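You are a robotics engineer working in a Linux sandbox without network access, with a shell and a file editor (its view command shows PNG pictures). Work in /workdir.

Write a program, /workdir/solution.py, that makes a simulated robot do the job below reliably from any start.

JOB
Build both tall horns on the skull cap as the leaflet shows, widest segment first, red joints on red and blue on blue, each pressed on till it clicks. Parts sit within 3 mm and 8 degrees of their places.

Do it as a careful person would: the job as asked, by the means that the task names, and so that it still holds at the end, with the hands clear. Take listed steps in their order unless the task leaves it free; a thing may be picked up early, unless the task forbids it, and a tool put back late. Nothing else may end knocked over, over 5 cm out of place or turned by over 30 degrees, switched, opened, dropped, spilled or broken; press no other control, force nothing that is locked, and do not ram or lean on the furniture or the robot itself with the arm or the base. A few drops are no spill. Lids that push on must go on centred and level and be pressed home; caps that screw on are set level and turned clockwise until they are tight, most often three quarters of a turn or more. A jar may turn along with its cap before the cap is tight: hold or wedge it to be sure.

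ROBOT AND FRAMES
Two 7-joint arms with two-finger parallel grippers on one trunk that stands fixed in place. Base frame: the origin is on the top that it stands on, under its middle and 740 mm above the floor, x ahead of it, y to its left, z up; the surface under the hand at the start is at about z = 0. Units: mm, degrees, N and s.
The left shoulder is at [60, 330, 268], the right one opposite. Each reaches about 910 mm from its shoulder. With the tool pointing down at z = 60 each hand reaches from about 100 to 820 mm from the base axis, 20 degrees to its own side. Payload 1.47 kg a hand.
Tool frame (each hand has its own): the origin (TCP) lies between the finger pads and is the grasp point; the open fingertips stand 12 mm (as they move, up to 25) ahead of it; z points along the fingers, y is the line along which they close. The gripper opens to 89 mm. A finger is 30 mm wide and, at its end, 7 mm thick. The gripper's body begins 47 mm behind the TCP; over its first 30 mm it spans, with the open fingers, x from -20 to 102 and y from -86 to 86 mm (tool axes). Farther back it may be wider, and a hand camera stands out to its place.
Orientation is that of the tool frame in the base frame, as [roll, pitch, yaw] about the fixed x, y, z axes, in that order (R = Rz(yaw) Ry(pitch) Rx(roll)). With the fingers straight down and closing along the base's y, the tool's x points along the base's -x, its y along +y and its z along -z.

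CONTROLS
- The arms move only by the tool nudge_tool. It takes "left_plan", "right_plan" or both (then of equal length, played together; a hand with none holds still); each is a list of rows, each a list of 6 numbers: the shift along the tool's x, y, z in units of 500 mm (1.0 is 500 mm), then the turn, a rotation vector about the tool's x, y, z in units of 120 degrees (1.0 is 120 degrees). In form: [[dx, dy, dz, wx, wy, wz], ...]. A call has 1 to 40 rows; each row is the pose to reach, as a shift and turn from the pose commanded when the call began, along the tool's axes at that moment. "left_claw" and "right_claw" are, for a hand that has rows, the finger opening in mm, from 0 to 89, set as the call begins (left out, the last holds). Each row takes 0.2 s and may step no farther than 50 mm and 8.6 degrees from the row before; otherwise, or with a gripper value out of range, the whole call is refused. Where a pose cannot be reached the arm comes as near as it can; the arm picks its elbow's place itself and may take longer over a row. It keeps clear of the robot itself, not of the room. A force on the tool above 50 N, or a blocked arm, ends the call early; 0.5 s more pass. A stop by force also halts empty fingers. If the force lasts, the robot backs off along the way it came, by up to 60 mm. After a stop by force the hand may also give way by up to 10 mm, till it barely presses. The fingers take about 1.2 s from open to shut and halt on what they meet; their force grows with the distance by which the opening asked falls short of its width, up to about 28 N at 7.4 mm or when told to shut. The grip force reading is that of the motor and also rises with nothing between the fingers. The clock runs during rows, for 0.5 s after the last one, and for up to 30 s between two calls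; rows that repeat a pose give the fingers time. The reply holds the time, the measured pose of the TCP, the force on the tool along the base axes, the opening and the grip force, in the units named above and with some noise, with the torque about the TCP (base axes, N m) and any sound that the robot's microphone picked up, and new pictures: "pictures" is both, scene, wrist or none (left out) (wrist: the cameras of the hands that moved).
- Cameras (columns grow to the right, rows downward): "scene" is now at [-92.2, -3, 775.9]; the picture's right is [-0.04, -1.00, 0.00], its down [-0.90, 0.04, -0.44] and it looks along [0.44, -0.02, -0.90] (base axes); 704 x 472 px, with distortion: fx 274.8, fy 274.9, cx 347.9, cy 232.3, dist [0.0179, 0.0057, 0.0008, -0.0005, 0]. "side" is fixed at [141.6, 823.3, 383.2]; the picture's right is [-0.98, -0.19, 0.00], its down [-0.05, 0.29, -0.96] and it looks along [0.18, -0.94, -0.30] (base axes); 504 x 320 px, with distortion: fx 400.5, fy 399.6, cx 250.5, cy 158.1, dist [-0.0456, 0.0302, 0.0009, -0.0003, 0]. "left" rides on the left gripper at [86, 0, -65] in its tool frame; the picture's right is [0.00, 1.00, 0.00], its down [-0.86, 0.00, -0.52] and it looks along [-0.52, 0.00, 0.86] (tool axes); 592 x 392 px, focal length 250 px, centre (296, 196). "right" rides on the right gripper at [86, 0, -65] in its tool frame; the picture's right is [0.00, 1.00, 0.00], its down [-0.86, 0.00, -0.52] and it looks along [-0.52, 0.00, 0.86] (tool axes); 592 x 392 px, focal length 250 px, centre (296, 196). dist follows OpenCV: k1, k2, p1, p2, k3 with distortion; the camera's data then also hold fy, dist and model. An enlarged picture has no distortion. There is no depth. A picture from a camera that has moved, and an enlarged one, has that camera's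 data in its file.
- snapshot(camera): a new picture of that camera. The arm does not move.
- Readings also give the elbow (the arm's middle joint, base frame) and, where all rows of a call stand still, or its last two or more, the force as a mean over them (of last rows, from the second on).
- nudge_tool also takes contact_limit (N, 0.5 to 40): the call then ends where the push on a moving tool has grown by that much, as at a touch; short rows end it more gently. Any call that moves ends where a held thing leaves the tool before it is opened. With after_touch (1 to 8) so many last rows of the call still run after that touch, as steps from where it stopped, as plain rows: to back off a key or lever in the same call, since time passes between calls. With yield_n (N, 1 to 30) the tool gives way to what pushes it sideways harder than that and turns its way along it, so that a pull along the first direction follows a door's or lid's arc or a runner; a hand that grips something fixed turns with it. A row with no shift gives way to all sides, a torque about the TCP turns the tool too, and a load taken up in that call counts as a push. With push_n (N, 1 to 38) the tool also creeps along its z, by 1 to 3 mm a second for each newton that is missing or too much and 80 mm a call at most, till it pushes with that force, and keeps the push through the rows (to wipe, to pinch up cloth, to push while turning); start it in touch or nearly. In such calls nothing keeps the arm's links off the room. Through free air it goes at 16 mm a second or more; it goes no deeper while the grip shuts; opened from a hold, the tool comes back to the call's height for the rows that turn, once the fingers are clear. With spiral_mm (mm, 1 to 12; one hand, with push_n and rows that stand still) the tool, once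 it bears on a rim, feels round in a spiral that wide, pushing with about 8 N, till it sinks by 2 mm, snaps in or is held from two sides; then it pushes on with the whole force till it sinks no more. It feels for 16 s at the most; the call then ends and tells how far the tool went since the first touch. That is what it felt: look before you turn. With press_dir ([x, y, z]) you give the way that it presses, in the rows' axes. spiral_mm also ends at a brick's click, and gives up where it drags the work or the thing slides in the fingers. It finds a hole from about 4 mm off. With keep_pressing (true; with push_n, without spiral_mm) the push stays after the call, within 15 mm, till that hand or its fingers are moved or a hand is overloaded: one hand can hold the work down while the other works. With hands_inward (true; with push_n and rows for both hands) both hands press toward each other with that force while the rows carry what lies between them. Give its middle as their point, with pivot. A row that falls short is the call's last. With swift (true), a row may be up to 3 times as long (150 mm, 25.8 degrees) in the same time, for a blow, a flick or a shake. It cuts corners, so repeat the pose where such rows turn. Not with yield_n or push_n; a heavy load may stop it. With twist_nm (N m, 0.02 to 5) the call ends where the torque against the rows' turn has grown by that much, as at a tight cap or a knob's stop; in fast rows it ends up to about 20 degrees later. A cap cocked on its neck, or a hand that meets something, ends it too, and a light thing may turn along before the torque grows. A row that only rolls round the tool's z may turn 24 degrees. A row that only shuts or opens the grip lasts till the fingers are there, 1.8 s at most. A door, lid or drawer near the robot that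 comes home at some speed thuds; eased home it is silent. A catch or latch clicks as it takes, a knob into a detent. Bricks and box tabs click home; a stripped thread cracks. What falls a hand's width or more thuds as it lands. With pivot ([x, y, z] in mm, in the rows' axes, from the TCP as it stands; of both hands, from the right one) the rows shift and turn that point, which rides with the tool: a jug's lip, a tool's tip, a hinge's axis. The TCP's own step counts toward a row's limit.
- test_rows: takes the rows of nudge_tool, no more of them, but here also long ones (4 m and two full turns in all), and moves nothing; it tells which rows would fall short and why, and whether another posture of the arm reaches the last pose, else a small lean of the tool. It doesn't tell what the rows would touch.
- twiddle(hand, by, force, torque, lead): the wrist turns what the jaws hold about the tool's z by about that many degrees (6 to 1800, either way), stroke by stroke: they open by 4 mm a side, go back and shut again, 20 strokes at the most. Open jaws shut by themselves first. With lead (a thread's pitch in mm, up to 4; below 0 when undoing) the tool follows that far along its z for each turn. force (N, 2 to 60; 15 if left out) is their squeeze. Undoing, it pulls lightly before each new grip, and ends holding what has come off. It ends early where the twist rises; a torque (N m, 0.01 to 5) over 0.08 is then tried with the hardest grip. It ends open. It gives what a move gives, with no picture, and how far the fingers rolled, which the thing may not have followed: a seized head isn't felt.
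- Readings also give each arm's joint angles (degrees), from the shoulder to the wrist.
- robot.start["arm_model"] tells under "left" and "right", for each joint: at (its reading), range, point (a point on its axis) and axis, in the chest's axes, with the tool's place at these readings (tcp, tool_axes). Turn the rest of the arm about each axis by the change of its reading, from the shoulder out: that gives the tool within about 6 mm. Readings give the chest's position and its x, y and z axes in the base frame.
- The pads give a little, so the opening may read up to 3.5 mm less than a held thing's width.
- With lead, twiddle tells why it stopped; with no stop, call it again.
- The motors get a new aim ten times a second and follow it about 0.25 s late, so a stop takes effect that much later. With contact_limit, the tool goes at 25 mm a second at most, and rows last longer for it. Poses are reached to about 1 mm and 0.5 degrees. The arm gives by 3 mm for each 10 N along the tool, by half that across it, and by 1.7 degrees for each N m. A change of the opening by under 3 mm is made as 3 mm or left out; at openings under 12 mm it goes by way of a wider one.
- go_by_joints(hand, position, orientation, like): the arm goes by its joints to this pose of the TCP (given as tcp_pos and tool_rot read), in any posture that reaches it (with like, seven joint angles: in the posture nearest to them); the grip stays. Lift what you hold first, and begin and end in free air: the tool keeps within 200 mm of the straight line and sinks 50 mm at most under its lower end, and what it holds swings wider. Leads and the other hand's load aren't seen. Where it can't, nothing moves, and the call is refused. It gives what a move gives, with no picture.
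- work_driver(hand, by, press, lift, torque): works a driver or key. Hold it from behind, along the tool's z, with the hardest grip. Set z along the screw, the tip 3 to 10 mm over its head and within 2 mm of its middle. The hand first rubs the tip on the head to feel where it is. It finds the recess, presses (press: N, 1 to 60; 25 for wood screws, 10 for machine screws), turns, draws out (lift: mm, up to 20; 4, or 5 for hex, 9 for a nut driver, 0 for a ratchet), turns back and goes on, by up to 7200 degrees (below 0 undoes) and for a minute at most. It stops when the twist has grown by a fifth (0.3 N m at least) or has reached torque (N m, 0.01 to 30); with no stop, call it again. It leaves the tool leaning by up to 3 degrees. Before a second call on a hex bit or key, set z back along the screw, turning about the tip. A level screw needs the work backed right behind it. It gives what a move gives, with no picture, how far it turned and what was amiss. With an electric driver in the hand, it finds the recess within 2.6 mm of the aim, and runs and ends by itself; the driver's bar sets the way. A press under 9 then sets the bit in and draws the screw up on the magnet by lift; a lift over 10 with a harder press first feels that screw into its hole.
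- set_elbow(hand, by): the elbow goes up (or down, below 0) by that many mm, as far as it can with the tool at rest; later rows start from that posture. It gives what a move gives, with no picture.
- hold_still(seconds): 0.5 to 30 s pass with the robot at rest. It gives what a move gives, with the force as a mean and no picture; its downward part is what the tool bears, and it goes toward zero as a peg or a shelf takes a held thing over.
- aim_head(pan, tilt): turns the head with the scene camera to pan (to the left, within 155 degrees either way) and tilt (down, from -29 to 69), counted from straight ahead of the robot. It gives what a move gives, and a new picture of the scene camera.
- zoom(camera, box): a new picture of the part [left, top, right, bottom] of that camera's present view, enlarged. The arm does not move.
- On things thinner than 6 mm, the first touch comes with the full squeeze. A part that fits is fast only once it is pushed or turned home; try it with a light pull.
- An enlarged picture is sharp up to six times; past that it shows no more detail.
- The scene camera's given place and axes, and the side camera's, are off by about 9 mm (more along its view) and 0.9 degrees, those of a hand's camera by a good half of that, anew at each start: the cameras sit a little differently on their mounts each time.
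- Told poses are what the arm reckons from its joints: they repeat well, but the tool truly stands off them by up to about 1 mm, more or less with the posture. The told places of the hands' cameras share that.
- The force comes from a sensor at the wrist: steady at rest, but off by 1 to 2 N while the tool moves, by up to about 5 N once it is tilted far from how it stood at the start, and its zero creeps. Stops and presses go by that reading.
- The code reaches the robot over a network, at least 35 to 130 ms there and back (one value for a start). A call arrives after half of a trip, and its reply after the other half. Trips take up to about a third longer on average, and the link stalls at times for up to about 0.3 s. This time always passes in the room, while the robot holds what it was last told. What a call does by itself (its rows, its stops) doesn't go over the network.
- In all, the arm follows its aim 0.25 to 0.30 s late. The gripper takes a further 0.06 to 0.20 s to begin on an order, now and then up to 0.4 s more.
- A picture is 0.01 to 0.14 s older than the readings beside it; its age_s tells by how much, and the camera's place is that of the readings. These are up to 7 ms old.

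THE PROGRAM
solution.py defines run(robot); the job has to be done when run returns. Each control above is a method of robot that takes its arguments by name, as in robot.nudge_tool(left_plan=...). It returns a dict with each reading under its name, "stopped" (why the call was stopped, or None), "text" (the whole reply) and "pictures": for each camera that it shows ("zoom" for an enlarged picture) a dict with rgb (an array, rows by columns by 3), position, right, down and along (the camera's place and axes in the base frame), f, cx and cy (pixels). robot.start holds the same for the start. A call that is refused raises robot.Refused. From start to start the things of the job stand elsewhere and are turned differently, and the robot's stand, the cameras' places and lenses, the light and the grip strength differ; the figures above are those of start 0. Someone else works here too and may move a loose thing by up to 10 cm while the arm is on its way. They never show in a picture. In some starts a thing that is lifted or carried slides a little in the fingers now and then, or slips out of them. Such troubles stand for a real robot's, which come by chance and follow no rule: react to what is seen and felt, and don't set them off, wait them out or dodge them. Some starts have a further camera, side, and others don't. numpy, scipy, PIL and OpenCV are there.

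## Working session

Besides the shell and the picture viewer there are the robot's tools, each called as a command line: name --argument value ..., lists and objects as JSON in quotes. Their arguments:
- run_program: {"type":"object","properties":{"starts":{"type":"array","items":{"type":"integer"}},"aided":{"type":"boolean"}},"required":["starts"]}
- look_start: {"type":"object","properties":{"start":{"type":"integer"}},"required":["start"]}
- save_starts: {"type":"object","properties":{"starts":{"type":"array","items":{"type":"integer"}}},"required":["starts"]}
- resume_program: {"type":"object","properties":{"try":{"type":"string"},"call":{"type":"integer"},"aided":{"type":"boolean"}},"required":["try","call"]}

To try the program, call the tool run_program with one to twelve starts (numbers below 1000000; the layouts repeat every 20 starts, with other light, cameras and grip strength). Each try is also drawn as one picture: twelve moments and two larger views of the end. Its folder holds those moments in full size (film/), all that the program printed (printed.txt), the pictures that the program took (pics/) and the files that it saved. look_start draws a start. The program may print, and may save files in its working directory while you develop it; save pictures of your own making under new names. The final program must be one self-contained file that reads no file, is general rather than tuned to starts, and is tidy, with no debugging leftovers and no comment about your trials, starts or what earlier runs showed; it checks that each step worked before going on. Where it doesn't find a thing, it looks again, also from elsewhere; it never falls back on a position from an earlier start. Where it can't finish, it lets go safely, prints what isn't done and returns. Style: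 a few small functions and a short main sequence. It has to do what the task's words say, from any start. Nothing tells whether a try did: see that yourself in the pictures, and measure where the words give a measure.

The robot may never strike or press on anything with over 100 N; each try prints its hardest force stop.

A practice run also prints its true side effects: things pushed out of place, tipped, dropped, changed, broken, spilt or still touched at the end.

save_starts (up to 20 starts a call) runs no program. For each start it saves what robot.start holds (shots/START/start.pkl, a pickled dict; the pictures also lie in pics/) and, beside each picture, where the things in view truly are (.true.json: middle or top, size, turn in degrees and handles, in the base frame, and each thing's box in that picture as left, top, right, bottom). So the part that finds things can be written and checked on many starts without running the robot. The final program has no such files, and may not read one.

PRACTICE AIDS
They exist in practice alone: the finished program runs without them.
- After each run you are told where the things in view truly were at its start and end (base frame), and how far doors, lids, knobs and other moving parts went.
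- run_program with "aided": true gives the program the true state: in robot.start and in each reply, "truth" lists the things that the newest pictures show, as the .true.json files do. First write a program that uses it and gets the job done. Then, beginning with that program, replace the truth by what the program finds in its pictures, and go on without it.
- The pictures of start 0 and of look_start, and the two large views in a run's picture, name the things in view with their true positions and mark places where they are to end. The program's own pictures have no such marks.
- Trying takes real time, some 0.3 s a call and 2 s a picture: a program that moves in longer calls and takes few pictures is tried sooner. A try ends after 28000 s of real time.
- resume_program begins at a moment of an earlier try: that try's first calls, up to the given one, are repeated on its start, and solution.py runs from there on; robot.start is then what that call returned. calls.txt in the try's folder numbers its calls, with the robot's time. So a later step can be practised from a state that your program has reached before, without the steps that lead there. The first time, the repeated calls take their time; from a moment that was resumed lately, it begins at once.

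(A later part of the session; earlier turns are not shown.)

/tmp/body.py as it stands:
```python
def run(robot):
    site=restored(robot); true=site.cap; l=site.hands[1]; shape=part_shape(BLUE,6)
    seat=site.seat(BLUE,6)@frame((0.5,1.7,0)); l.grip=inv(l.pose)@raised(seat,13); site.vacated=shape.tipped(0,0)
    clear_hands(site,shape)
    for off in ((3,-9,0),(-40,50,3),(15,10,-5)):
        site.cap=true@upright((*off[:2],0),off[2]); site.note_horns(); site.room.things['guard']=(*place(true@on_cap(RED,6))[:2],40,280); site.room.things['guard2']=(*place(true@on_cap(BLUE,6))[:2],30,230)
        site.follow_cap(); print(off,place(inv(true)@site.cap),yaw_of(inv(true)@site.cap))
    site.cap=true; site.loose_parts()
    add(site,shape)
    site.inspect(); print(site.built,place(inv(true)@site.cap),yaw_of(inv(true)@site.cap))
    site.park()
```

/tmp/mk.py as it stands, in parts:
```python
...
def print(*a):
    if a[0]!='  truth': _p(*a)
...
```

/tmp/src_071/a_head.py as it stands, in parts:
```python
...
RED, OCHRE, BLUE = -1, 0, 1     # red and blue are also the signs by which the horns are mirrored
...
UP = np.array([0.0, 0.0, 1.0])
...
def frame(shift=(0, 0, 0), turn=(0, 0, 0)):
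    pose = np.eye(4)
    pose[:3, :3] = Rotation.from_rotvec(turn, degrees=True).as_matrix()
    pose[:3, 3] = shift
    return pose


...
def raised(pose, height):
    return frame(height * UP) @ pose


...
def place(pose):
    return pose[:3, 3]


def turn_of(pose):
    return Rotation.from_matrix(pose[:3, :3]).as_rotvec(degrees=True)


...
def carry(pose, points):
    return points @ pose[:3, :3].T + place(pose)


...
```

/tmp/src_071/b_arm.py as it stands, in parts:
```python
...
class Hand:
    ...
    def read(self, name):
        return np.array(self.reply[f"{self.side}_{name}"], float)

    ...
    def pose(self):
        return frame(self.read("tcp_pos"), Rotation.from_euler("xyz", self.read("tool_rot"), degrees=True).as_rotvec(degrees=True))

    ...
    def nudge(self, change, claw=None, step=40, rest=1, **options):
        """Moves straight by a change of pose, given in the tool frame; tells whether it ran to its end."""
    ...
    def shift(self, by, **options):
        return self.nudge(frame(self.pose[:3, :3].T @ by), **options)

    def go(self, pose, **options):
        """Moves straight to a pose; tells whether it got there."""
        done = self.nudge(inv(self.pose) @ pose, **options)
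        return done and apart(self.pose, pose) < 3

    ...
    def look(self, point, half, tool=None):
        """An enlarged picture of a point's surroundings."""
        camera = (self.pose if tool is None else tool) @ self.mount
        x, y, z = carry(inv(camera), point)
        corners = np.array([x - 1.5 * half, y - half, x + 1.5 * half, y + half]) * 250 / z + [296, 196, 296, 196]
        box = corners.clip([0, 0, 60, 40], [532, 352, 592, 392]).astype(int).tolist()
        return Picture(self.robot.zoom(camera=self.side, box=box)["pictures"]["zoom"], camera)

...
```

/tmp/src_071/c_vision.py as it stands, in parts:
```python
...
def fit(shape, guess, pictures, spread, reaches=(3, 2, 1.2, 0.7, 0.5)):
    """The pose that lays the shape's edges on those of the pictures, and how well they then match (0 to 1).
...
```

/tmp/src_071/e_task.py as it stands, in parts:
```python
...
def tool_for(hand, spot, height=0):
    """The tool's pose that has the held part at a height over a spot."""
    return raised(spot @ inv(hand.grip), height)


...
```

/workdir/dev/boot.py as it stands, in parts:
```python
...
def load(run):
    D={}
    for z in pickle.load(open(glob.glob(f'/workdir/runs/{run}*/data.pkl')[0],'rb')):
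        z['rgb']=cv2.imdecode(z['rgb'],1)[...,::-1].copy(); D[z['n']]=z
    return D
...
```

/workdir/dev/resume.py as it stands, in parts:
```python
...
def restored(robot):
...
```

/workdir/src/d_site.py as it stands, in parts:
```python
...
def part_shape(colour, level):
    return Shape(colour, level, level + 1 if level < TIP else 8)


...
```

View /workdir/runs/071_start314/film.png

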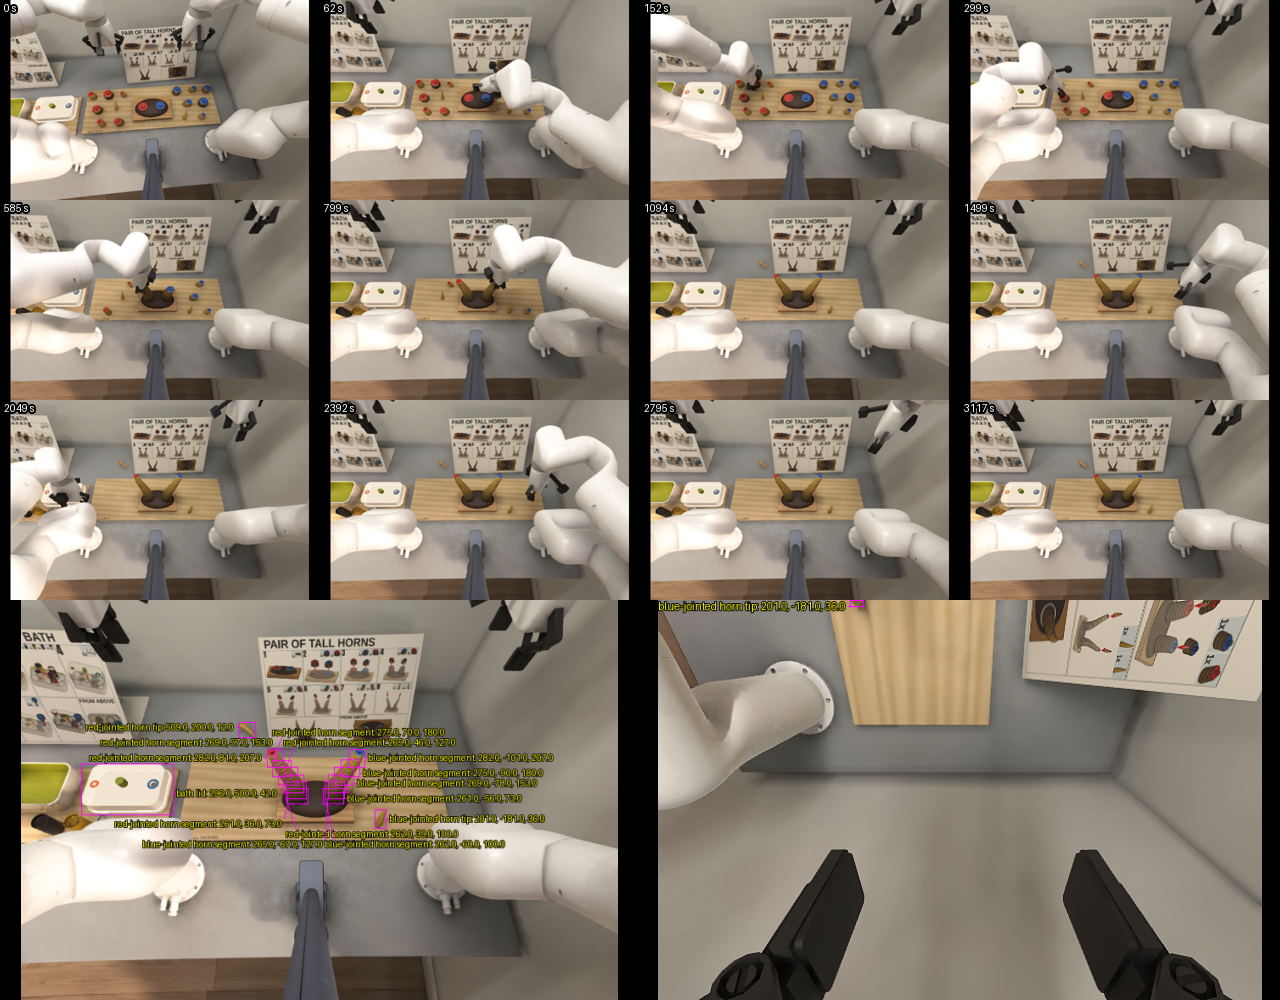

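```bash
cd /workdir && for d in runs/070_* runs/071_*; do echo "== $d"; awk '/PART 6/{p=1} p' $d/notes.txt | grep -E "PART|in hand|joint|touch|eased|pressed|SNAP" | python3 -c "
import sys,re
out='';k=0
for l in sys.stdin:
    l=re.sub(r'\s+',' ',l.split('] ',1)[1]).strip().replace('[ ','[')
    if l.startswith('PART'): out+='\n' if out else ''; k=0; out+=l[7:]+':'
    elif l.startswith('in hand'):
        k+=1; v=re.findall(r'\[([^\]]*)\]',l); m=l.split()[-1]
        if k==1: f=m
        if k==2: out+=' slid['+v[0]+'] '+f+'/'+m
    elif l.startswith('joint'): out+=' j'+re.findall(r'\[([^\]]*)\]',l)[0][:-4]
    elif l.startswith('SNAP'): out+=' SNAP'
    else: out+=' '+l[0]+('h' if 'home' in l else '')+'['+re.findall(r'\[([^\]]*)\]',l)[0]+']'
print(out[:520])"; done
```

```text
== runs/070_start305
-1: slid[1.2 -1.2 -1.5] 0.46/0.56 j0.3 0.3  t[-0.2 -0.5 5.6] e[0.5 -1.3 4.2] p[0.4 -1.6 4.2] SNAP ph[1.7 1. -0.2]
1: slid[0.4 0.9 -1. ] 0.52/0.58 j0.4 0.2  t[0.3 0.7 6.7] e[1.3 0.9 5.5] p[0.4 -0. 4.1] SNAP ph[2.1 -1.4 -0.4]
== runs/070_start306
-1: slid[-0.6 0.5 -0.5] 0.51/0.57 j0.3 -1.9  t[-0.6 -0.1 5.8] e[-0.2 -0.4 5.4] SNAP p[0.1 -0.6 -0.5]
1: slid[0.5 1. -1.3] 0.54/0.67 j0.9 1.2  t[0.7 0.6 4.5] e[0.6 0.7 3.9] p[0.6 0.7 1.8] SNAP ph[1.1 -0. -0.3]
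== runs/070_start307
-1: slid[0.2 -0.4 -0.9] 0.56/0.64 j-0.2 -1.3  t[-0.5 -0.2 6.4] e[0.5 -0.1 4.5] SNAP p[0.3 -0.7 0.4]
1: slid[-1.2 0.3 -0.7] 0.49/0.58 j1.1 1.9  t[-0.1 0.3 7.5] e[-0.1 0.6 5.6] p[0. 0.4 4.2] SNAP ph[0.1 0.8 -0.1]
== runs/070_start308
-1: slid[0.6 -0.7 -0.7] 0.52/0.60 j0.7 -0.5  t[-0.9 -0.8 6.2] e[0.1 -0.5 5.2] p[0.2 -0.4 3.4] SNAP ph[-0.3 0.7 -0.2]
1: slid[0.1 0. 0.3] 0.57/0.57 j0.2 1.1  t[0.3 -0.5 7. ] e[0.4 -0.1 6.2] p[0. 0.6 4.8] SNAP ph[-2.4 1.8 -0.1]
== runs/070_start309
-1: slid[0.4 0.3 0.2] 0.59/0.60 j0.5 -0.8  t[-0.5 -0. 6.5] e[0.2 -1.1 6.1] p[0.4 -0.4 4.1] SNAP ph[-0.3 0.3 -1. ]
1: slid[0.9 0.9 -0.8] 0.52/0.59 j0.2 -0.3  t[0.7 0.2 5.7] e[1. 0.8 4.4] SNAP p[0.4 0.7 -0.6]
== runs/070_start310
-1: slid[0.3 -0.5 0.6] 0.58/0.58 j-0.5 -1.4  t[-0.6 -0.3 6.6] e[-0.4 -0.7 5.9] p[0.2 -0.2 4.1] SNAP ph[-0.7 0.1 -0.3]
1: slid[0.5 0.5 -0.6] 0.59/0.63 j0.8 0.7  t[0.8 0.2 6.1] e[0.5 0.7 5.5] p[0.3 0.4 3.8] SNAP ph[0.8 -0.4 -0.4]
== runs/071_start311
-1: slid[0.3 -0.3 -0.4] 0.60/0.63 j-0.4 -1.1  t[-0.4 0. 6.4] e[0. -0.3 5.9] p[0.1 -0.9 3.4] SNAP ph[0.2 0.5 -0.6]
1: slid[0.4 0.4 -0.3] 0.63/0.66 j0.6 1.1  t[0.7 0.4 6.3] e[0.8 0.2 5.3] p[0.4 0. 3.3] SNAP ph[-0.1 -0.2 -1.1]
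== runs/071_start312
-1: slid[0.7 -0.5 -0.4] 0.52/0.62 j-0.6 -0.8  t[-0.3 -0.1 6.4] e[-0. -0.9 5.9] p[0.2 -0.4 4.1] SNAP ph[1.2 -0.2 -1.3]
1: slid[0.4 0.8 -0.4] 0.57/0.62 j1.4 0.9  t[0.6 -0.2 5.9] e[0.3 0.3 5. ] SNAP p[-0.7 0.4 0.5]
== runs/071_start313
-1: slid[1.2 -1. -0.9] 0.48/0.58 j0.1 -1.3  t[0.1 -0.2 6. ] e[0.7 -0.8 4.8] p[0.1 -0.9 2.8] SNAP ph[0.4 0.2 -0.5]
1: slid[0. -0.9 -0.4] 0.51/0.54 j1. 1.2  t[0.6 0.6 6.3] e[0.8 -0.3 4.9] SNAP p[0.2 0.3 0.2]
== runs/071_start314
-1: slid[0.9 -1.1 -1.5] 0.45/0.56 j-0.3 -1.1  t[-0.2 -0.5 5.5] e[0.3 -1. 4.5] p[0.5 -1. 4.5] ph[-1.4 -0.6 6.6] ph[-1.6 -0.5 6.8]
== runs/071_start315
-1: slid[0.6 -0.7 -0.4] 0.62/0.65 j-0.1 -1.  t[-0.7 -0.9 6.7] e[0.9 0.1 5.2] p[0.3 -0.8 3.4] SNAP ph[0.8 -1.1 -1. ]
1: slid[0. -0.7 0. ] 0.61/0.61 j0.7 1.9  t[0.5 0.8 6.4] e[0.5 -0.3 4.9] SNAP p[0.1 -0.5 0.6]
== runs/071_start316
-1: slid[0.8 -1.3 -1.2] 0.48/0.59 j-0.6 -0.9  t[-0.1 -0.3 5.1] e[1.2 -1.9 3.1] p[0.7 -1.2 1.8] SNAP ph[-0.5 0.7 -0.3]
1: slid[-0.3 -1. -0.3] 0.53/0.58 j1.3 1.5  t[1. 0.3 6.3] e[0.7 0.1 6.7] p[0.1 0.1 3.7] SNAP ph[-1.9 0. -0.9]
== runs/071_start317
-1: slid[1.1 -1.2 -1.8] 0.36/0.52 j-0.4 -1.1  t[0.1 -0.8 5.4] e[1.7 -0.7 3.3] SNAP p[0.5 -1.1 -1.1]
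1: slid[-0. -0.9 -0.4] 0.53/0.55 j1.3 0.9  t[0.4 0.5 7. ] e[0.9 0.3 5.9] p[0.3 -0.1 4.1] SNAP ph[-2.9 1.4 0.1]
== runs/071_start318
-1: slid[0.8 -0.9 -2.2] 0.39/0.61 j-0.5 -1.3  t[-0.4 -0.6 6.1] e[0.4 -1.3 4.7] p[0.4 -1.1 2.6] SNAP ph[0.6 1. -0.4]
1: slid[0.4 0.4 -0.3] 0.60/0.63 j0.8 1.1  t[0.5 0.3 6.7] e[1.2 0.5 5.6] p[0.6 0.4 4.1] SNAP ph[2.6 -0.7 -0.5]
== runs/071_start319
-1: slid[0.2 -0.2 0.6] 0.57/0.60 j1. -1.1  t[-0.6 0.1 7.1] e[0.8 -0.3 5.6] SNAP p[0.4 -1. 0.9]
1: slid[0.7 0.7 -0.5] 0.61/0.66 j-0.3 0.5  t[0.7 0.5 6.5] e[1. 0.2 5.7] p[0.7 0.3 3.8] SNAP ph[2.7 -1.6 -0.7]
== runs/071_start320
-1: slid[0.8 -1. -1.5] 0.49/0.64 j0.1 -0.1  t[-0.5 -0.4 5.8] e[0.9 -0.9 3.7] SNAP p[0.5 -1. -1.7]
1: slid[0.4 0.7 -0.7] 0.59/0.65 j0.3 1.1  t[0.6 0.2 5.8] e[0.7 0.3 5.4] p[0.7 0.4 3. ] SNAP ph[1.1 0.3 -0.6]
== runs/071_start321
-1: slid[0.7 -0.7 -1. ] 0.51/0.60 j-0.5 -1.5  t[-0.5 -0.7 7.2] e[-0.1 -0.4 6.5] p[0.5 -0.6 4.3] SNAP ph[0.6 0.4 -0.5]
1: slid[0.4 0.5 -0.6] 0.54/0.62 j0.7 1.1  t[0.7 0. 6.6] e[1. -0.4 5.8] p[0.4 -0.2 4.3] SNAP ph[1.7 -0.6 -0.5]
== runs/071_start322
-1: slid[0.6 -0.3 -0.5] 0.62/0.65 j-0.1 -1.7  t[-0.3 -0.7 6.6] e[0.1 -0.7 5.4] p[0.4 -0.8 3.6] SNAP ph[0.5 0.8 -0.5]
1: slid[0.2 -0.7 -0.2] 0.55/0.57 j0.3 1.3  t[1.3 -0.3 6.4] e[1.3 0.1 5.9] p[0.5 0.4 4.2] SNAP ph[-3. 1.1 -0.5]
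```

```bash
cd /workdir && sed -n '/^72[7-9] /p;/^73[0-9] /p;/^74[0-6] /p' runs/071_start314/log.txt | sed 's/ q \[.*\] \[/ [/' | cut -c1-230
```

```text
727 zoom {'camera': 'left', 'box': [135, 214, 425, 392]}
728 zoom {'camera': 'left', 'box': [217, 128, 358, 222]}
729 nudge_tool {'left_plan': [-1.2, -1.3, 59.8, 0.1, 0.4, 0.1, 5]} -> 998.1 [288.0, 87.6, 265.2] [180.0, -1.7, -151.7] F [0.2, 0.3, 0.1] M [-0.04, 0.08, 0.03] w 21.2 []
730 zoom {'camera': 'left', 'box': [135, 214, 425, 392]}
731 nudge_tool {'left_plan': [-0.5, -0.1, 6.9, -0.2, 0.1, 0.1, 4]} -> 999.6 [288.4, 87.6, 258.3] [180.0, -1.7, -151.7] F [-0.1, 0.4, 0.2] M [-0.04, 0.02, 0.04] w 21.2 []
732 nudge_tool {'contact_limit': 4, 'left_plan': [-0.5, 0.1, 16.0, -0.2, 0.1, 0.1, 9]} -> 1001.6 [289.0, 87.5, 250.8] [179.7, -2.2, -151.7] F [0.3, -0.5, 0.3] M [0.06, 0.13, 0.02] w 21.2 ["stopped in row 7 (left hand): the force o
733 nudge_tool {'left_plan': [-0.1, -0.0, 3.0, 0.0, 0.0, 0.0, 4]} -> 1003.0 [289.1, 87.4, 250.7] [179.9, -2.0, -151.6] F [1.2, 1.6, 5.6] M [0.03, 0.18, 0.03] w 21.2 []
734 nudge_tool {'left_plan': [-0.4, 0.1, 1.8, 0.0, 0.0, 0.0, 4]} -> 1004.4 [289.4, 87.7, 250.1] [179.9, -2.0, -151.6] F [0.3, 1.8, 7.6] M [0.04, 0.16, 0.03] w 21.2 []
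735 nudge_tool {'left_plan': [-0.3, 0.2, 1.4, 0.0, 0.0, 0.0, 4]} -> 1005.9 [289.9, 88.1, 249.6] [-180.0, -2.0, -151.7] F [0.0, 2.1, 10.6] M [0.02, 0.18, 0.03] w 21.2 []
736 nudge_tool {'left_plan': [-0.4, -0.2, -5.0, 0.0, 0.0, 0.0, 3]} -> 1007.1 [289.5, 88.0, 249.8] [179.7, -2.2, -151.7] F [0.2, 0.0, 0.7] M [-0.02, 0.12, 0.02] w 21.2 []
737 nudge_tool {'left_plan': [-0.3, -0.0, 9.0, 0.0, 0.0, 0.0, 4]} -> 1008.5 [291.1, 88.3, 249.0] [-179.9, -1.9, -151.6] F [-1.8, 3.3, 15.7] M [0.07, 0.13, 0.03] w 21.2 []
738 nudge_tool {'left_plan': [2.7, 0.8, 1.7, 0.0, 0.0, 0.0, 4]} -> 1010.0 [290.4, 88.0, 249.2] [-179.8, -1.6, -151.5] F [1.2, 5.7, 17.6] M [0.09, -0.03, 0.04] w 21.2 []
739 nudge_tool {'left_plan': [1.9, 0.7, 1.1, 0.0, 0.0, 0.0, 4]} -> 1011.4 [289.5, 88.1, 249.5] [-179.7, -1.4, -151.4] F [3.8, 7.2, 20.5] M [0.15, -0.05, 0.03] w 21.2 []
740 nudge_tool {'left_plan': [-4.4, -1.5, -11.5, 0.0, 0.0, 0.0, 5]} -> 1013.0 [289.5, 88.3, 249.8] [179.8, -2.2, -151.7] F [0.5, 0.1, 0.8] M [-0.02, 0.05, 0.02] w 21.2 []
741 nudge_tool {'left_plan': [0.0, 0.0, 0.0, 0.0, 0.0, 0.0, 5], 'left_claw': 36.53702714150624} -> 1015.0 [289.2, 88.3, 248.6] [179.8, -2.2, -151.7] F [0.2, 0.3, -0.3] M [-0.03, 0.07, 0.02] w 36.8 ['heard: thud']
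742 nudge_tool {'left_plan': [-0.0, 0.0, -80.0, -0.0, 0.0, -0.0, 7]} -> 1017.0 [292.0, 89.3, 329.0] [179.7, -2.2, -151.7] F [0.0, 0.2, -0.1] M [-0.01, 0.04, 0.02] w 36.8 []
743 nudge_tool {'left_plan': [-20.3, -3.8, 12.5, -0.7, 8.8, 8.8, 8], 'left_claw': 0.0} -> 1019.1 [311.3, 95.1, 315.2] [-180.0, -10.8, -160.7] F [-0.2, 0.3, 0.0] M [-0.04, 0.01, 0.04] w 0.0 []
744 nudge_tool {'contact_limit': 3, 'left_plan': [-4.8, 0.3, 25.0, 0.0, 0.2, -0.2, 14]} -> 1022.5 [311.4, 96.2, 290.3] [-180.0, -10.8, -160.7] F [0.2, 0.4, 0.1] M [-0.04, 0.06, 0.03] w 0.0 []
745 nudge_tool {'left_plan': [-0.6, 0.0, 2.9, 0.0, 0.0, 0.0, 4]} -> 1024.0 [311.6, 96.0, 287.0] [-180.0, -10.8, -160.7] F [0.2, 0.0, 0.2] M [0.02, 0.05, 0.03] w 0.0 []
746 nudge_tool {'left_plan': [-0.2, -0.3, 0.3, 0.0, 0.0, 0.0, 2]} -> 1025.0 [311.5, 94.9, 287.0] [-180.0, -10.8, -160.7] F [-0.1, 0.0, 0.0] M [0.01, 0.02, 0.02] w 0.0 []
```

```bash
cd /workdir && for d in runs/071_start314 runs/071_start316 runs/070_start305; do echo "== $d"; cat $d/notes.txt | grep -E "PART|touch|eased|pressed" | python3 -c "
import sys,re
out='';k=0
for l in sys.stdin:
    l=re.sub(r'\s+',' ',l.split('] ',1)[1]).strip().replace('[ ','[')
    if l.startswith('PART'): out+='\n' if out else ''; k=0; out+=l[5:]+':'
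    else: out+=' '+l[0]+('h' if 'home' in l else '')+'['+re.findall(r'\[([^\]]*)\]',l)[0]+']'+('*' if 'True' in l else '')
print(out)"; done
cat > /tmp/t2.py <<'E'
exec(open('/workdir/dev/boot.py').read())
D=load('071_start314')
ims=[D[n]['rgb'] for n in (715,718,728,730)]
print([i.shape for i in ims])
ims=[cv2.resize((255*(i/255.)**0.7).astype(np.uint8),(640,400)) for i in ims]
cv2.imwrite('/tmp/a.png',np.vstack([np.hstack(ims[:2]),np.hstack(ims[2:])])[...,::-1])
E
python3 /tmp/t2.py
```

```text
== runs/071_start314
0 -1: t[0. -0.2 0.7] e[-0.1 -0.6 0.7] p[-0.3 -0.3 -1.4]*
0 1: t[0.4 0.3 0.7] e[0.7 0.3 0.6] p[0.8 0.1 -1.6]*
1 -1: t[0.2 -0.3 6.1] e[0.7 0.1 0.7] p[1.1 0.5 -1. ]*
1 1: t[0.2 0.3 1.1] e[0.2 0.3 1.2] p[0.2 0.1 -0.3]*
2 -1: t[0.4 0.1 0.9] e[0.2 -0.7 0.8] p[0.1 -0.5 -0.4]*
2 1: t[-0.4 0.1 0.9] e[-0.5 0.6 0.9] p[-0.1 0.7 -0.4]*
3 -1: t[0.1 -0.4 5.4] e[0.2 0. 0.7] p[0. -0.4 -0.8]*
3 1: t[0.5 0.5 6.3] e[0.6 0.4 1.2] p[0.6 0.4 -0.2]*
4 -1: t[0.2 0.2 0.2] e[0.4 0.1 0.1] p[0.5 0.5 -1.1]*
4 1: t[0.1 -0.1 1. ] e[0.4 0.1 1. ] p[0.2 0.5 -0.4]*
5 -1: t[-0.3 0.2 3.1] e[-0.6 -0. -0.5] p[-0.8 -0.7 -2.1]*
5 1: t[-0.4 0.2 0.6] e[-0.2 0.3 0.6] p[0. 0.1 -0.8]*
6 -1: t[-0.2 -0.5 5.5] e[0.3 -1. 4.5] p[0.5 -1. 4.5] ph[-1.4 -0.6 6.6] ph[-1.6 -0.5 6.8]
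== runs/071_start316
0 -1: t[0.1 0.2 0.5] e[0.1 -0. 0.5] p[-0.2 -0.3 -0.5]*
0 1: t[0.8 0.2 0.9] e[0.3 -0.3 0.8] p[0.6 0.2 -0.8]*
1 -1: t[0.2 0.2 0.9] e[0.1 0.2 0.8] p[-0.1 0.6 -0.6]*
1 1: t[0.1 -0. 6.4] e[-0.1 0.1 1.5] p[0.1 -0.1 0.2]*
2 -1: t[0.4 0.1 2.9] e[0.3 -0.4 2.8] p[-0.1 -0.3 0.5]*
2 1: t[-1.1 -0.1 1.7] e[-0.7 -0.1 1.7] p[-0.9 -0. -0.3]*
3 -1: t[-0.4 -0.3 1.1] e[-0.2 -0.3 0.9] p[-0.5 -0.3 -0.8]*
3 1: t[-0.3 0.1 7.3] e[0.4 0.1 1.5] p[0.5 0.2 0. ]*
4 -1: t[0.3 -0. 3.8] e[0.4 -0.2 -0.1] p[0.8 0.2 -1.1]*
4 1: t[-0.4 -0. 1. ] e[0.3 0.8 1.1] p[0.2 0.9 -0.4]*
5 -1: t[0.1 0.2 -0.3] e[-0.3 -0.1 -0.3] p[-0.5 -0.5 -1.6]*
5 1: t[-0.1 0.4 0.6] e[-0.2 0.5 0.6] p[0.1 0.1 -0.4]*
6 -1: t[-0.1 -0.3 5.1] e[1.2 -1.9 3.1] p[0.7 -1.2 1.8] ph[-0.5 0.7 -0.3]*
6 1: t[1. 0.3 6.3] e[0.7 0.1 6.7] p[0.1 0.1 3.7] ph[-1.9 0. -0.9]*
== runs/070_start305
0 -1: t[-0.4 0. 5.4] e[-0.2 -0. 0.5] p[-0.3 0.1 -0.9]*
0 1: t[0. 0. 0.6] e[0.4 0. 0.5] p[0.9 -0.1 -1.5]*
1 -1: t[-0.1 -0.1 5.5] e[-0. 0.1 0.9] p[0.4 0.4 -0.7]*
1 1: t[-0.4 1. 6.8] e[-0. -0. 0.8] p[0. 0.1 -0.5]*
2 -1: t[0.5 -0.6 0.8] e[0.4 -0.7 0.7] p[0.3 -0.1 -0.7]*
2 1: t[0.1 0.6 6.6] e[0.1 0.2 0.7] p[0.3 0. -1. ]*
3 -1: t[-0.3 -0.7 0.5] e[-0.2 -1. 0.5] p[-0. -0.5 -0.6]*
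3 1: t[0. 0.6 5. ] e[0.4 0.8 0.6] p[0. 0.7 -0.9]*
4 -1: t[0.3 -0.5 4.9] e[1.1 0.1 0.1] p[1.3 0.2 -1.4]*
4 1: t[0.1 0.6 4.6] e[0.4 -0.3 0.2] p[0.9 0.9 -1.5]*
5 -1: t[-0.4 -0.1 0.4] e[-0.3 -0.5 0.1] p[-0.4 -0.4 -1.1]*
5 1: t[0.1 0.5 4.6] e[0.8 0.6 -0.4] p[1.7 0.5 -1.8]*
6 -1: t[-0.2 -0.5 5.6] e[0.5 -1.3 4.2] p[0.4 -1.6 4.2] ph[1.7 1. -0.2]*
6 1: t[0.3 0.7 6.7] e[1.3 0.9 5.5] p[0.4 -0. 4.1] ph[2.1 -1.4 -0.4]*
[(392, 592, 3), (392, 592, 3), (392, 592, 3), (392, 592, 3)]
```

View /tmp/a.png

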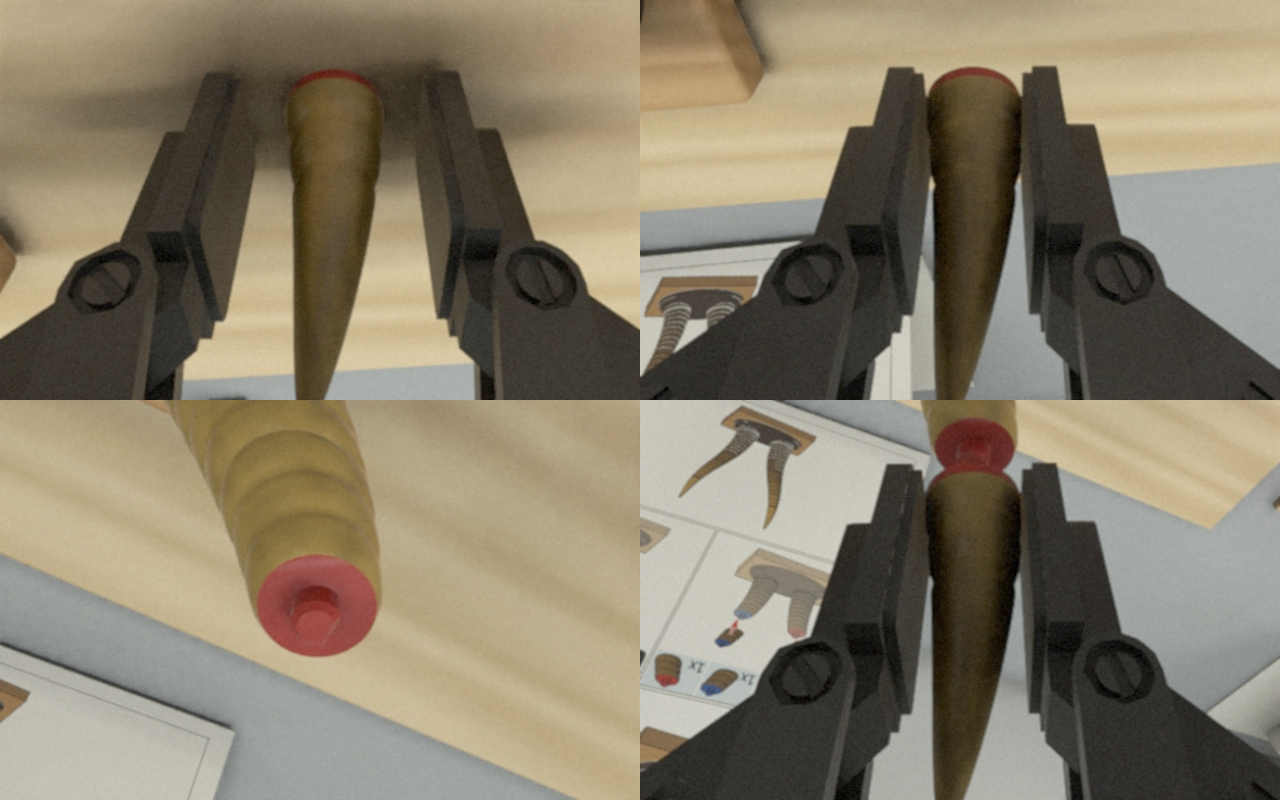

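```bash
cd /workdir && cat dev/tipx.sh dev/resume.py; ls dev; cat dev/tipx.py; grep -E "calibrated|cap " runs/071_start314/notes.txt
```

```text
# usage: tipx.sh RUN CALL RED BLUE body "params"
cd /workdir; (cat dev/$5.py; echo "$6") > /tmp/body.py; python dev/resume.py $1 $2 $3 $4 /tmp/body.py
"""usage: python dev/resume.py RUN CALL RED BLUE body.py -> solution.py that restores the site's state"""
import sys,os
exec(open('/workdir/dev/boot.py').read())
run_,call,red,blue,body=sys.argv[1:6]
run0=os.environ.get("CAL",run_); D=load(run0); folder=glob.glob(f"/workdir/runs/{run0}*")[0]
names={}
for l in open(folder+'/log.txt'):
    p=l.split()
    if len(p)>3 and p[1]=='zoom': names[int(p[0])]=p[3].strip("',")
mounts={}
for n,z in D.items():
    if names[n]!='scene' and norm(place(z['camera'])-[86,0,-65])<15: mounts[names[n]]=z['camera'].tolist()
corr=[z['camera'].tolist() for n,z in D.items() if names[n]=='scene' and n<=int(call)][-1]
import re
l=[l for l in open(folder+'/notes.txt') if '] cap [' in l][-1]
v=[float(x) for x in re.findall(r'-?\d+\.?\d*',l.split('cap')[1])]
state=f'''
def restored(robot):
    s=Site.__new__(Site); s.robot,s.room=robot,Room()
    r,l=s.hands=[Hand(robot,k,s.room) for k in ('right','left')]; r.other,l.other=l,r
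    M={mounts}
    for h in s.hands: h.mount=np.array(M[h.side])
    data=robot.aim_head(pan=0,tilt=64)["pictures"]["scene"]
    camera=np.r_[np.transpose([data[key] for key in ("right", "down", "along", "position")]), [[0, 0, 0, 1]]]
    s.head,s.correction=Picture(data,camera),np.array({corr})
    s.cap=upright({v[:3]},{v[3]}); s.board={v[2]}-46; s.built={{RED:{red},BLUE:{blue}}}; s.tried=Counter(); s.vacated=None; s.taken_up=set(); s.centre=s.cap
    s.room.far=s.cap[0,3]+157; s.room.widen(s.cap[1,3]+np.array([-325,330]),128); s.room.things={{}}; s.note_horns()
    return s
'''
src=''.join(open(f'/workdir/src/{f}.py').read() for f in ('a_head','b_arm','c_vision','d_site','e_task'))
open('/workdir/solution.py','w').write(src+state+open(body).read()+open('/workdir/dev/log.py').read())
G.pkl
boot.py
bundle.py
cal0.pkl
cal20.pkl
e1.py
e2.py
e3.py
e4.py
ed.py
ev.py
faces.pkl
follow.py
geo.py
idstat.py
inhand.pkl
inhand.py
kin.py
lean.py
lib.py
load.py
log.py
m1.py
m2.py
m3.py
m4.py
mkset.py
mock.py
mock2.py
model.py
mont.py
mv.py
plan.py
r1.py
r2.py
raketest.py
rest.py
resume.py
set.pkl
shapes.pkl
t1.py
t2.py
t3.py
t4.py
t5.py
t6.py
t7.py
t7.tpl
t8.py
t9.py
tipx.py
tipx.sh
tipy.py
v7.sh
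vis.py
x.py
def run(robot):
    site=restored(robot); hand=site.hands[1 if SIDE=='left' else 0]; shape=part_shape(COL,6)
    seat=site.seat(COL,6)@frame(OFF); hand.grip=inv(hand.pose)@raised(seat,13)
    hand.snapped, rest_force, lowest = False, hand.read("wrist_force"), tool_for(hand, seat, -3)
    hand.touch(lowest, 4)
    hand.press(lowest, 10, rest_force)
    note("eased", place(inv(seat) @ hand.pose @ hand.grip), hand.snapped)
    home=unit((hand.arm.shoulder-place(hand.pose))*[1,1,0]); inward=-unit(seat[:3,:3]@shape.top*[1,1,0])
    aim=place(hand.pose)
    for S in STROKES:
        step=(K1*home+K2*inward)*S/26-S*UP
        hand.shift(step,step=norm(step)/1.9,rest=2); aim=aim+step
        f=hand.read("wrist_force")-rest_force
        print("stroke",S,place(inv(seat)@hand.pose@hand.grip),'F',f,'inward force on part',-f@inward,hand.snapped)
        if hand.snapped: break
    hand.shift(place(hand.pose)-aim,step=4)
    let_go(hand,shape)
    p=hand.look(carry(seat, shape.top / 2), 42)
    found,match=fit(shape,seat,[p],LYING); print('sits',place(inv(seat)@found),turn_of(inv(seat)@found),match)
[71] calibrated [-0.4  2.   1.4  0.  -0.4 -0.1  3.3  0.1 -0.6  0. ] 14 13 1.01 
[113] calibrated [ 4.5 -0.4  2.1 -0.   0.2  0.3  0.1  0.2 -0.2 -0. ] 14 14 0.96 
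[117] cap [260.   -9.8  55.2] 0.03 
```

```bash
cd /workdir && for d in runs/054_* runs/060_* runs/070_* runs/071_*; do python3 - $d <<'E'
import sys,re
lv=None;prev=None
for l in open(sys.argv[1]+'/notes.txt'):
    m=re.match(r'\[(\d+)\] PART (\d) (-?1)',l)
    if m: lv=m[2]+' '+m[3]
    if 'in hand' in l:
        m=float(l.split()[-1]) 
        if prev is None: prev=m
        else:
            if m>1.19*prev: print(sys.argv[1][5:],lv,re.sub(r'\s+',' ',l.strip()),prev,round(m/max(prev,.01),2))
            prev=None
E
done
```

```text
060_start200 1 1 [219] in hand [ 0.5 0.3 0.3] [ 0.6 -1.1 -0.1] 0.51 0.4 1.27
060_start200 2 -1 [258] in hand [ 0.3 -0.2 -0.1] [-0. -0.7 1.5] 0.60 0.5 1.2
060_start200 4 -1 [415] in hand [ 0.9 -1.3 -3. ] [-9.1 -1.6 -1. ] 0.57 0.2 2.85
060_start200 6 -1 [572] in hand [ 0.5 -0.8 -1.3] [ 0.3 -1.8 -0.4] 0.57 0.31 1.84
060_start201 1 1 [207] in hand [ 0.3 0.3 -0.2] [ 0.3 -0.6 -1.5] 0.57 0.46 1.24
060_start201 6 1 [616] in hand [-0.4 -0.7 6.3] [-16.3 0.6 0.6] 0.49 0.2 2.45
060_start201 6 1 [674] in hand [ 2.3 1.1 -1.1] [-0.7 -4.9 1.8] 0.51 0.21 2.43
060_start201 6 1 [703] in hand [ 1. 1.7 0.3] [-1. -0. 0.2] 0.59 0.47 1.26
060_start203 6 1 [611] in hand [-0.6 -1.8 -0.3] [ 0.9 -0.3 -0.3] 0.68 0.54 1.26
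060_start204 1 1 [217] in hand [ 0.6 0.4 0.4] [ 0.5 -0.3 0.6] 0.51 0.42 1.21
060_start204 3 1 [368] in hand [ 0. 0.4 -0.5] [ 0.3 -0.6 -1.6] 0.55 0.44 1.25
060_start204 5 1 [542] in hand [-0.5 -0.3 -1.1] [-0.3 -0.5 -1.1] 0.58 0.46 1.26
060_start204 6 -1 [584] in hand [ 1.4 -2.5 -1. ] [ 0.8 0.3 -0.3] 0.55 0.45 1.22
060_start204 6 -1 [594] in hand [-0.7 1.6 9.8] [-0.1 -7. -1.9] 0.54 0.23 2.35
060_start204 6 -1 [654] in hand [ 0. 0.3 1.9] [ 2. 0.8 0.1] 0.51 0.38 1.34
060_start204 6 1 [770] in hand [ 1.3 2.1 3.7] [-4.6 -4.3 2.4] 0.50 0.19 2.63
060_start204 6 1 [789] in hand [-1.7 -3.5 5.2] [ 2. 0.4 -1.2] 0.49 0.31 1.58
060_start204 6 1 [836] in hand [ 1.7 -1.2 3.1] [ 1. -6.6 2.9] 0.50 0.18 2.78
060_start204 6 1 [973] in hand [-0. -0.1 -1. ] [ 1. 0.6 -0.6] 0.63 0.47 1.34
060_start214 1 1 [243] in hand [ 0.3 -0.2 -1.4] [-1.8 -1.5 0.4] 0.52 0.42 1.24
060_start214 5 1 [586] in hand [-1.1 -0.6 -3.5] [ 0.4 -0.7 0.8] 0.56 0.39 1.44
060_start215 1 1 [242] in hand [ 0.5 0.4 0.3] [ 0.5 -0.3 -0.3] 0.55 0.46 1.2
060_start215 2 -1 [277] in hand [ 0.7 -0.4 0.4] [-0.2 -0.9 1.6] 0.53 0.39 1.36
060_start215 3 -1 [353] in hand [ 0.6 -0.1 -1.7] [ 0.4 -3.4 1.5] 0.57 0.32 1.78
060_start215 3 1 [398] in hand [ 0.6 0.5 0.2] [ 0.1 -0.7 -1.9] 0.59 0.49 1.2
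060_start215 5 -1 [518] in hand [ 0.2 -0.2 -0.7] [ 1.7 -1.6 0.2] 0.57 0.4 1.42
060_start215 6 -1 [588] in hand [ 0.6 -1. -1.2] [-0.6 -0.3 0.8] 0.64 0.53 1.21
060_start215 6 1 [636] in hand [ 1.1 2.3 -0.9] [-0.6 0.2 0.1] 0.59 0.47 1.26
060_start216 1 1 [206] in hand [ 0.3 1. 0.6] [ 0.3 0. -0.3] 0.57 0.47 1.21
060_start216 3 1 [384] in hand [ 0.9 0.7 -1.8] [-0.5 -4.4 -3.7] 0.52 0.34 1.53
060_start217 2 -1 [268] in hand [ 1.1 -0.6 -1.9] [ 0.8 -0.3 1. ] 0.60 0.31 1.94
060_start217 3 1 [380] in hand [ 0.7 0.7 -1.6] [-0.2 -3.7 -3.7] 0.57 0.36 1.58
060_start218 2 -1 [277] in hand [ 0.9 -0.3 -0.3] [-0.2 0.6 -1.1] 0.66 0.54 1.22
060_start218 3 -1 [356] in hand [ 0.9 0. -0.5] [-0.2 0.8 -0.8] 0.66 0.5 1.32
060_start218 6 -1 [611] in hand [ 1. -0.6 -0.4] [-1.1 0.7 0.5] 0.59 0.45 1.31
060_start219 3 1 [359] in hand [ 0.6 0.4 0.4] [ 0.6 -0.2 0.3] 0.61 0.48 1.27
060_start219 6 1 [587] in hand [ 1.2 2. -0.6] [-0.7 0.1 0.3] 0.63 0.47 1.34
070_start305 0 1 [184] in hand [ 0.2 0.2 -0.2] [ 0.3 -0.7 -0.2] 0.50 0.42 1.19
070_start305 1 1 [276] in hand [ 0.8 0.7 0.3] [ 0.9 -0.6 -1.4] 0.54 0.41 1.32
070_start305 3 1 [468] in hand [ 0. 0.5 -0.4] [ 0.3 -0.5 -1.8] 0.57 0.46 1.24
070_start305 6 -1 [741] in hand [ 1.2 -1.2 -1.5] [-1.2 -1.1 0.5] 0.56 0.46 1.22
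070_start306 0 -1 [137] in hand [ 0.6 -0.3 0.1] [-0.3 -0.7 -0.2] 0.52 0.43 1.21
070_start306 0 -1 [140] in hand [ 0.6 -0.2 0.2] [-0.2 -0.7 -0.3] 0.51 0.42 1.21
070_start306 0 1 [184] in hand [ 0.8 0.3 0.2] [ 0.4 -0.7 0.3] 0.48 0.38 1.26
070_start306 5 -1 [613] in hand [-0.6 0.5 -0.8] [ 0.4 -0.2 1.4] 0.56 0.46 1.22
070_start306 6 1 [761] in hand [ 0.5 1. -1.3] [ 1.2 -1.1 -0.6] 0.67 0.54 1.24
070_start307 1 1 [346] in hand [ 0.6 0.2 0.2] [ 0.5 -0.5 1.1] 0.52 0.43 1.21
070_start307 4 1 [639] in hand [ 0.5 0.2 -0.6] [-0.3 0.2 0.2] 0.62 0.49 1.27
070_start307 6 -1 [782] in hand [ 0.5 -0.8 -1. ] [-1. -0.6 0.1] 0.62 0.52 1.19
070_start308 1 -1 [223] in hand [ 0.6 0.2 0.2] [ 0.4 -0.8 -0.3] 0.62 0.52 1.19
070_start309 2 -1 [371] in hand [-0.1 0.2 0.5] [-0. -0.6 0.1] 0.55 0.41 1.34
070_start309 2 1 [425] in hand [ 0.4 0.3 -0.2] [ 0.2 0.7 0.4] 0.64 0.53 1.21
070_start309 3 1 [516] in hand [ 0.6 0.7 0.1] [ 0.6 -0.6 -1.3] 0.57 0.47 1.21
070_start310 2 1 [362] in hand [ 0.2 0.4 -0.2] [ 0.3 -0.6 -1.9] 0.58 0.47 1.23
070_start310 4 -1 [513] in hand [ 0.9 -0.4 0.2] [-1.2 -0.8 -0.9] 0.59 0.44 1.34
070_start310 4 1 [552] in hand [-0.1 -0.1 0.1] [-1.2 1.6 -0.1] 0.67 0.54 1.24
071_start311 1 -1 [220] in hand [-0.1 0.1 -0.5] [-0.2 0.3 0.5] 0.62 0.52 1.19
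071_start311 1 -1 [224] in hand [ 0.3 0.8 -0.5] [ 0.1 0.3 0.4] 0.67 0.53 1.26
071_start311 1 1 [264] in hand [ 0.4 0.4 -0.1] [ 0.5 -0.7 -1.1] 0.58 0.46 1.26
071_start311 4 -1 [505] in hand [ 0.8 -0.2 0.2] [ 0.1 -1.2 0.8] 0.60 0.5 1.2
071_start312 0 -1 [177] in hand [ 0.3 -0.1 -0.2] [ 0.3 -0.6 -0.1] 0.66 0.54 1.22
071_start312 6 -1 [721] in hand [ 0.7 -0.5 -0.4] [-1.3 0.4 0.4] 0.62 0.52 1.19
071_start313 1 1 [280] in hand [ 0.3 0.1 0. ] [ 0.5 -1.2 0.4] 0.56 0.42 1.33
071_start313 6 -1 [700] in hand [ 1.2 -1. -0.9] [-1. -0.9 -0.1] 0.58 0.48 1.21
071_start314 0 -1 [144] in hand [ 0.5 -0.3 -0. ] [-0.4 -0.7 0.7] 0.54 0.45 1.2
071_start314 0 1 [202] in hand [ 0.7 0.2 -0. ] [ 0.1 -0.9 -0.6] 0.50 0.41 1.22
071_start314 1 -1 [246] in hand [ 1.3 0.6 -0.6] [ 0.2 -0. -0.5] 0.62 0.51 1.22
071_start314 5 -1 [622] in hand [-0.9 0.6 -1. ] [ 0.1 0. 0.9] 0.57 0.45 1.27
071_start314 6 -1 [718] in hand [ 0.9 -1.1 -1.5] [-1.5 -0.7 0.1] 0.56 0.45 1.24
071_start316 0 1 [184] in hand [ 0.4 0.2 -0.1] [ 0.3 -0.8 -1.6] 0.47 0.39 1.21
071_start316 3 -1 [422] in hand [ 0.4 -0.2 -0.9] [ 0.3 -1.2 1.3] 0.56 0.47 1.19
071_start316 5 -1 [616] in hand [-0.7 1. -1.1] [ 0.6 -0.5 0.1] 0.54 0.41 1.32
071_start316 6 -1 [711] in hand [ 0.8 -1.3 -1.2] [-1.9 -0.3 0.2] 0.59 0.48 1.23
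071_start316 6 -1 [721] in hand [ 0.1 -0.3 -0.5] [-0.7 -1.8 -0.4] 0.59 0.41 1.44
071_start317 0 -1 [131] in hand [ 0.6 0. -0.7] [-0.2 0.1 -0.5] 0.65 0.47 1.38
071_start317 2 1 [363] in hand [-0.1 0.4 -0.5] [ 0.5 -0.5 -2. ] 0.57 0.45 1.27
071_start317 3 1 [456] in hand [ 0.7 0. 0.6] [ 0.4 -0.2 -0.2] 0.56 0.46 1.22
071_start317 6 -1 [703] in hand [ 1.1 -1.2 -1.8] [-1.7 -0.8 0.1] 0.52 0.36 1.44
071_start318 0 -1 [140] in hand [-0.2 0.2 -1.7] [ 0.7 -0.1 0.5] 0.54 0.34 1.59
071_start318 4 -1 [558] in hand [ 0.6 0. -0.8] [ 0.3 0.2 0.2] 0.64 0.53 1.21
071_start318 4 -1 [562] in hand [ 0.8 0.4 -0.6] [ 0.3 0.3 0.3] 0.62 0.52 1.19
071_start318 4 1 [604] in hand [ 0.6 0.3 -2. ] [ 1.6 -5.3 -0. ] 0.58 0.3 1.93
071_start318 6 -1 [744] in hand [ 0.8 -0.9 -2.2] [-1.2 -0.7 0.3] 0.61 0.39 1.56
071_start319 1 1 [313] in hand [ 0.1 -0. 0.7] [ 0. 0.1 -0.5] 0.55 0.44 1.25
071_start319 6 -1 [812] in hand [ 0.7 -0.9 0.8] [ 1.3 -2.2 -0.3] 0.50 0.31 1.61
071_start320 3 1 [454] in hand [ 0.4 0.2 -0.1] [ 0.2 -0.8 -0.5] 0.61 0.51 1.2
071_start320 6 -1 [687] in hand [ 0.8 -1. -1.5] [-1.6 -0.6 1. ] 0.64 0.49 1.31
071_start322 2 1 [385] in hand [ 0.6 0.2 -0.6] [-0.1 0.1 0.4] 0.62 0.52 1.19
071_start322 4 -1 [540] in hand [ 0.7 0.2 0.2] [ 0.5 -0.9 -0.2] 0.62 0.51 1.22Traceback (most recent call last):
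  File "<stdin>", line 7, in <module>
ValueError: could not convert string to float: '125.0]'
Traceback (most recent call last):
  File "<stdin>", line 7, in <module>
ValueError: could not convert string to float: '125.0]'
Traceback (most recent call last):
  File "<stdin>", line 7, in <module>
ValueError: could not convert string to float: '125.0]'
Traceback (most recent call last):
  File "<stdin>", line 7, in <module>
ValueError: could not convert string to float: '125.0]'
Traceback (most recent call last):
  File "<stdin>", line 7, in <module>
ValueError: could not convert string to float: '125.0]'
Traceback (most recent call last):
  File "<stdin>", line 7, in <module>
ValueError: could not convert string to float: '124.0]'
Traceback (most recent call last):
  File "<stdin>", line 7, in <module>
ValueError: could not convert string to float: '125.0]'
Traceback (most recent call last):
  File "<stdin>", line 7, in <module>
ValueError: could not convert string to float: '125.0]'
```

```bash
cd /workdir && cat > dev/probe.py <<'E'
def run(robot):
    site=restored(robot); hand=site.hands[1]; shape=part_shape(RED,6)
    seat=site.seat(RED,6)@frame((-0.3,-1.1,0)); slid=inv(hand.pose)@raised(seat,13)
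    firm=slid@inv(frame((0.9,-1.1,-1.5),(-1.5,-0.7,0.1)))
    hand.grip=firm
    print('tool for firm', place(tool_for(hand,seat)), Rotation.from_matrix(tool_for(hand,seat)[:3,:3]).as_euler('xyz',degrees=True))
    for dy in (-1.6,-0.8,0,0.8,1.6):
        row=[]
        for dx in (-1.6,-0.8,0,0.8,1.6):
            s=seat@frame((dx,dy,0))
            hand.go(tool_for(hand,s,10.5),rest=3,step=6); hand.go(tool_for(hand,s,10),rest=3)
            at=place(inv(seat)@hand.pose@hand.grip); f0=hand.read('wrist_force')
            hand.nudge(inv(hand.pose)@tool_for(hand,s,0),step=0.5,contact_limit=2)
            end=place(inv(seat)@hand.pose@hand.grip)
            row.append('(%.1f,%.1f)>(%.1f,%.1f) z%.1f'%(*at[:2],*end))
            hand.shift((10.5-end[2])*UP,step=4)
        print(' | '.join(row))
    p=[hand.look(carry(hand.grip, shape.top / 2), 40, tool=np.eye(4))]
    f,m=fit(shape, hand.grip, p, (5,) * 6, (7, 5, 3, 2, 1.2, 0.7, 0.5)); print(place(inv(firm)@f),turn_of(inv(firm)@f),m)
E
sh dev/tipx.sh 071_start314 731 6 6 probe ""
```

```text
(no output)
```

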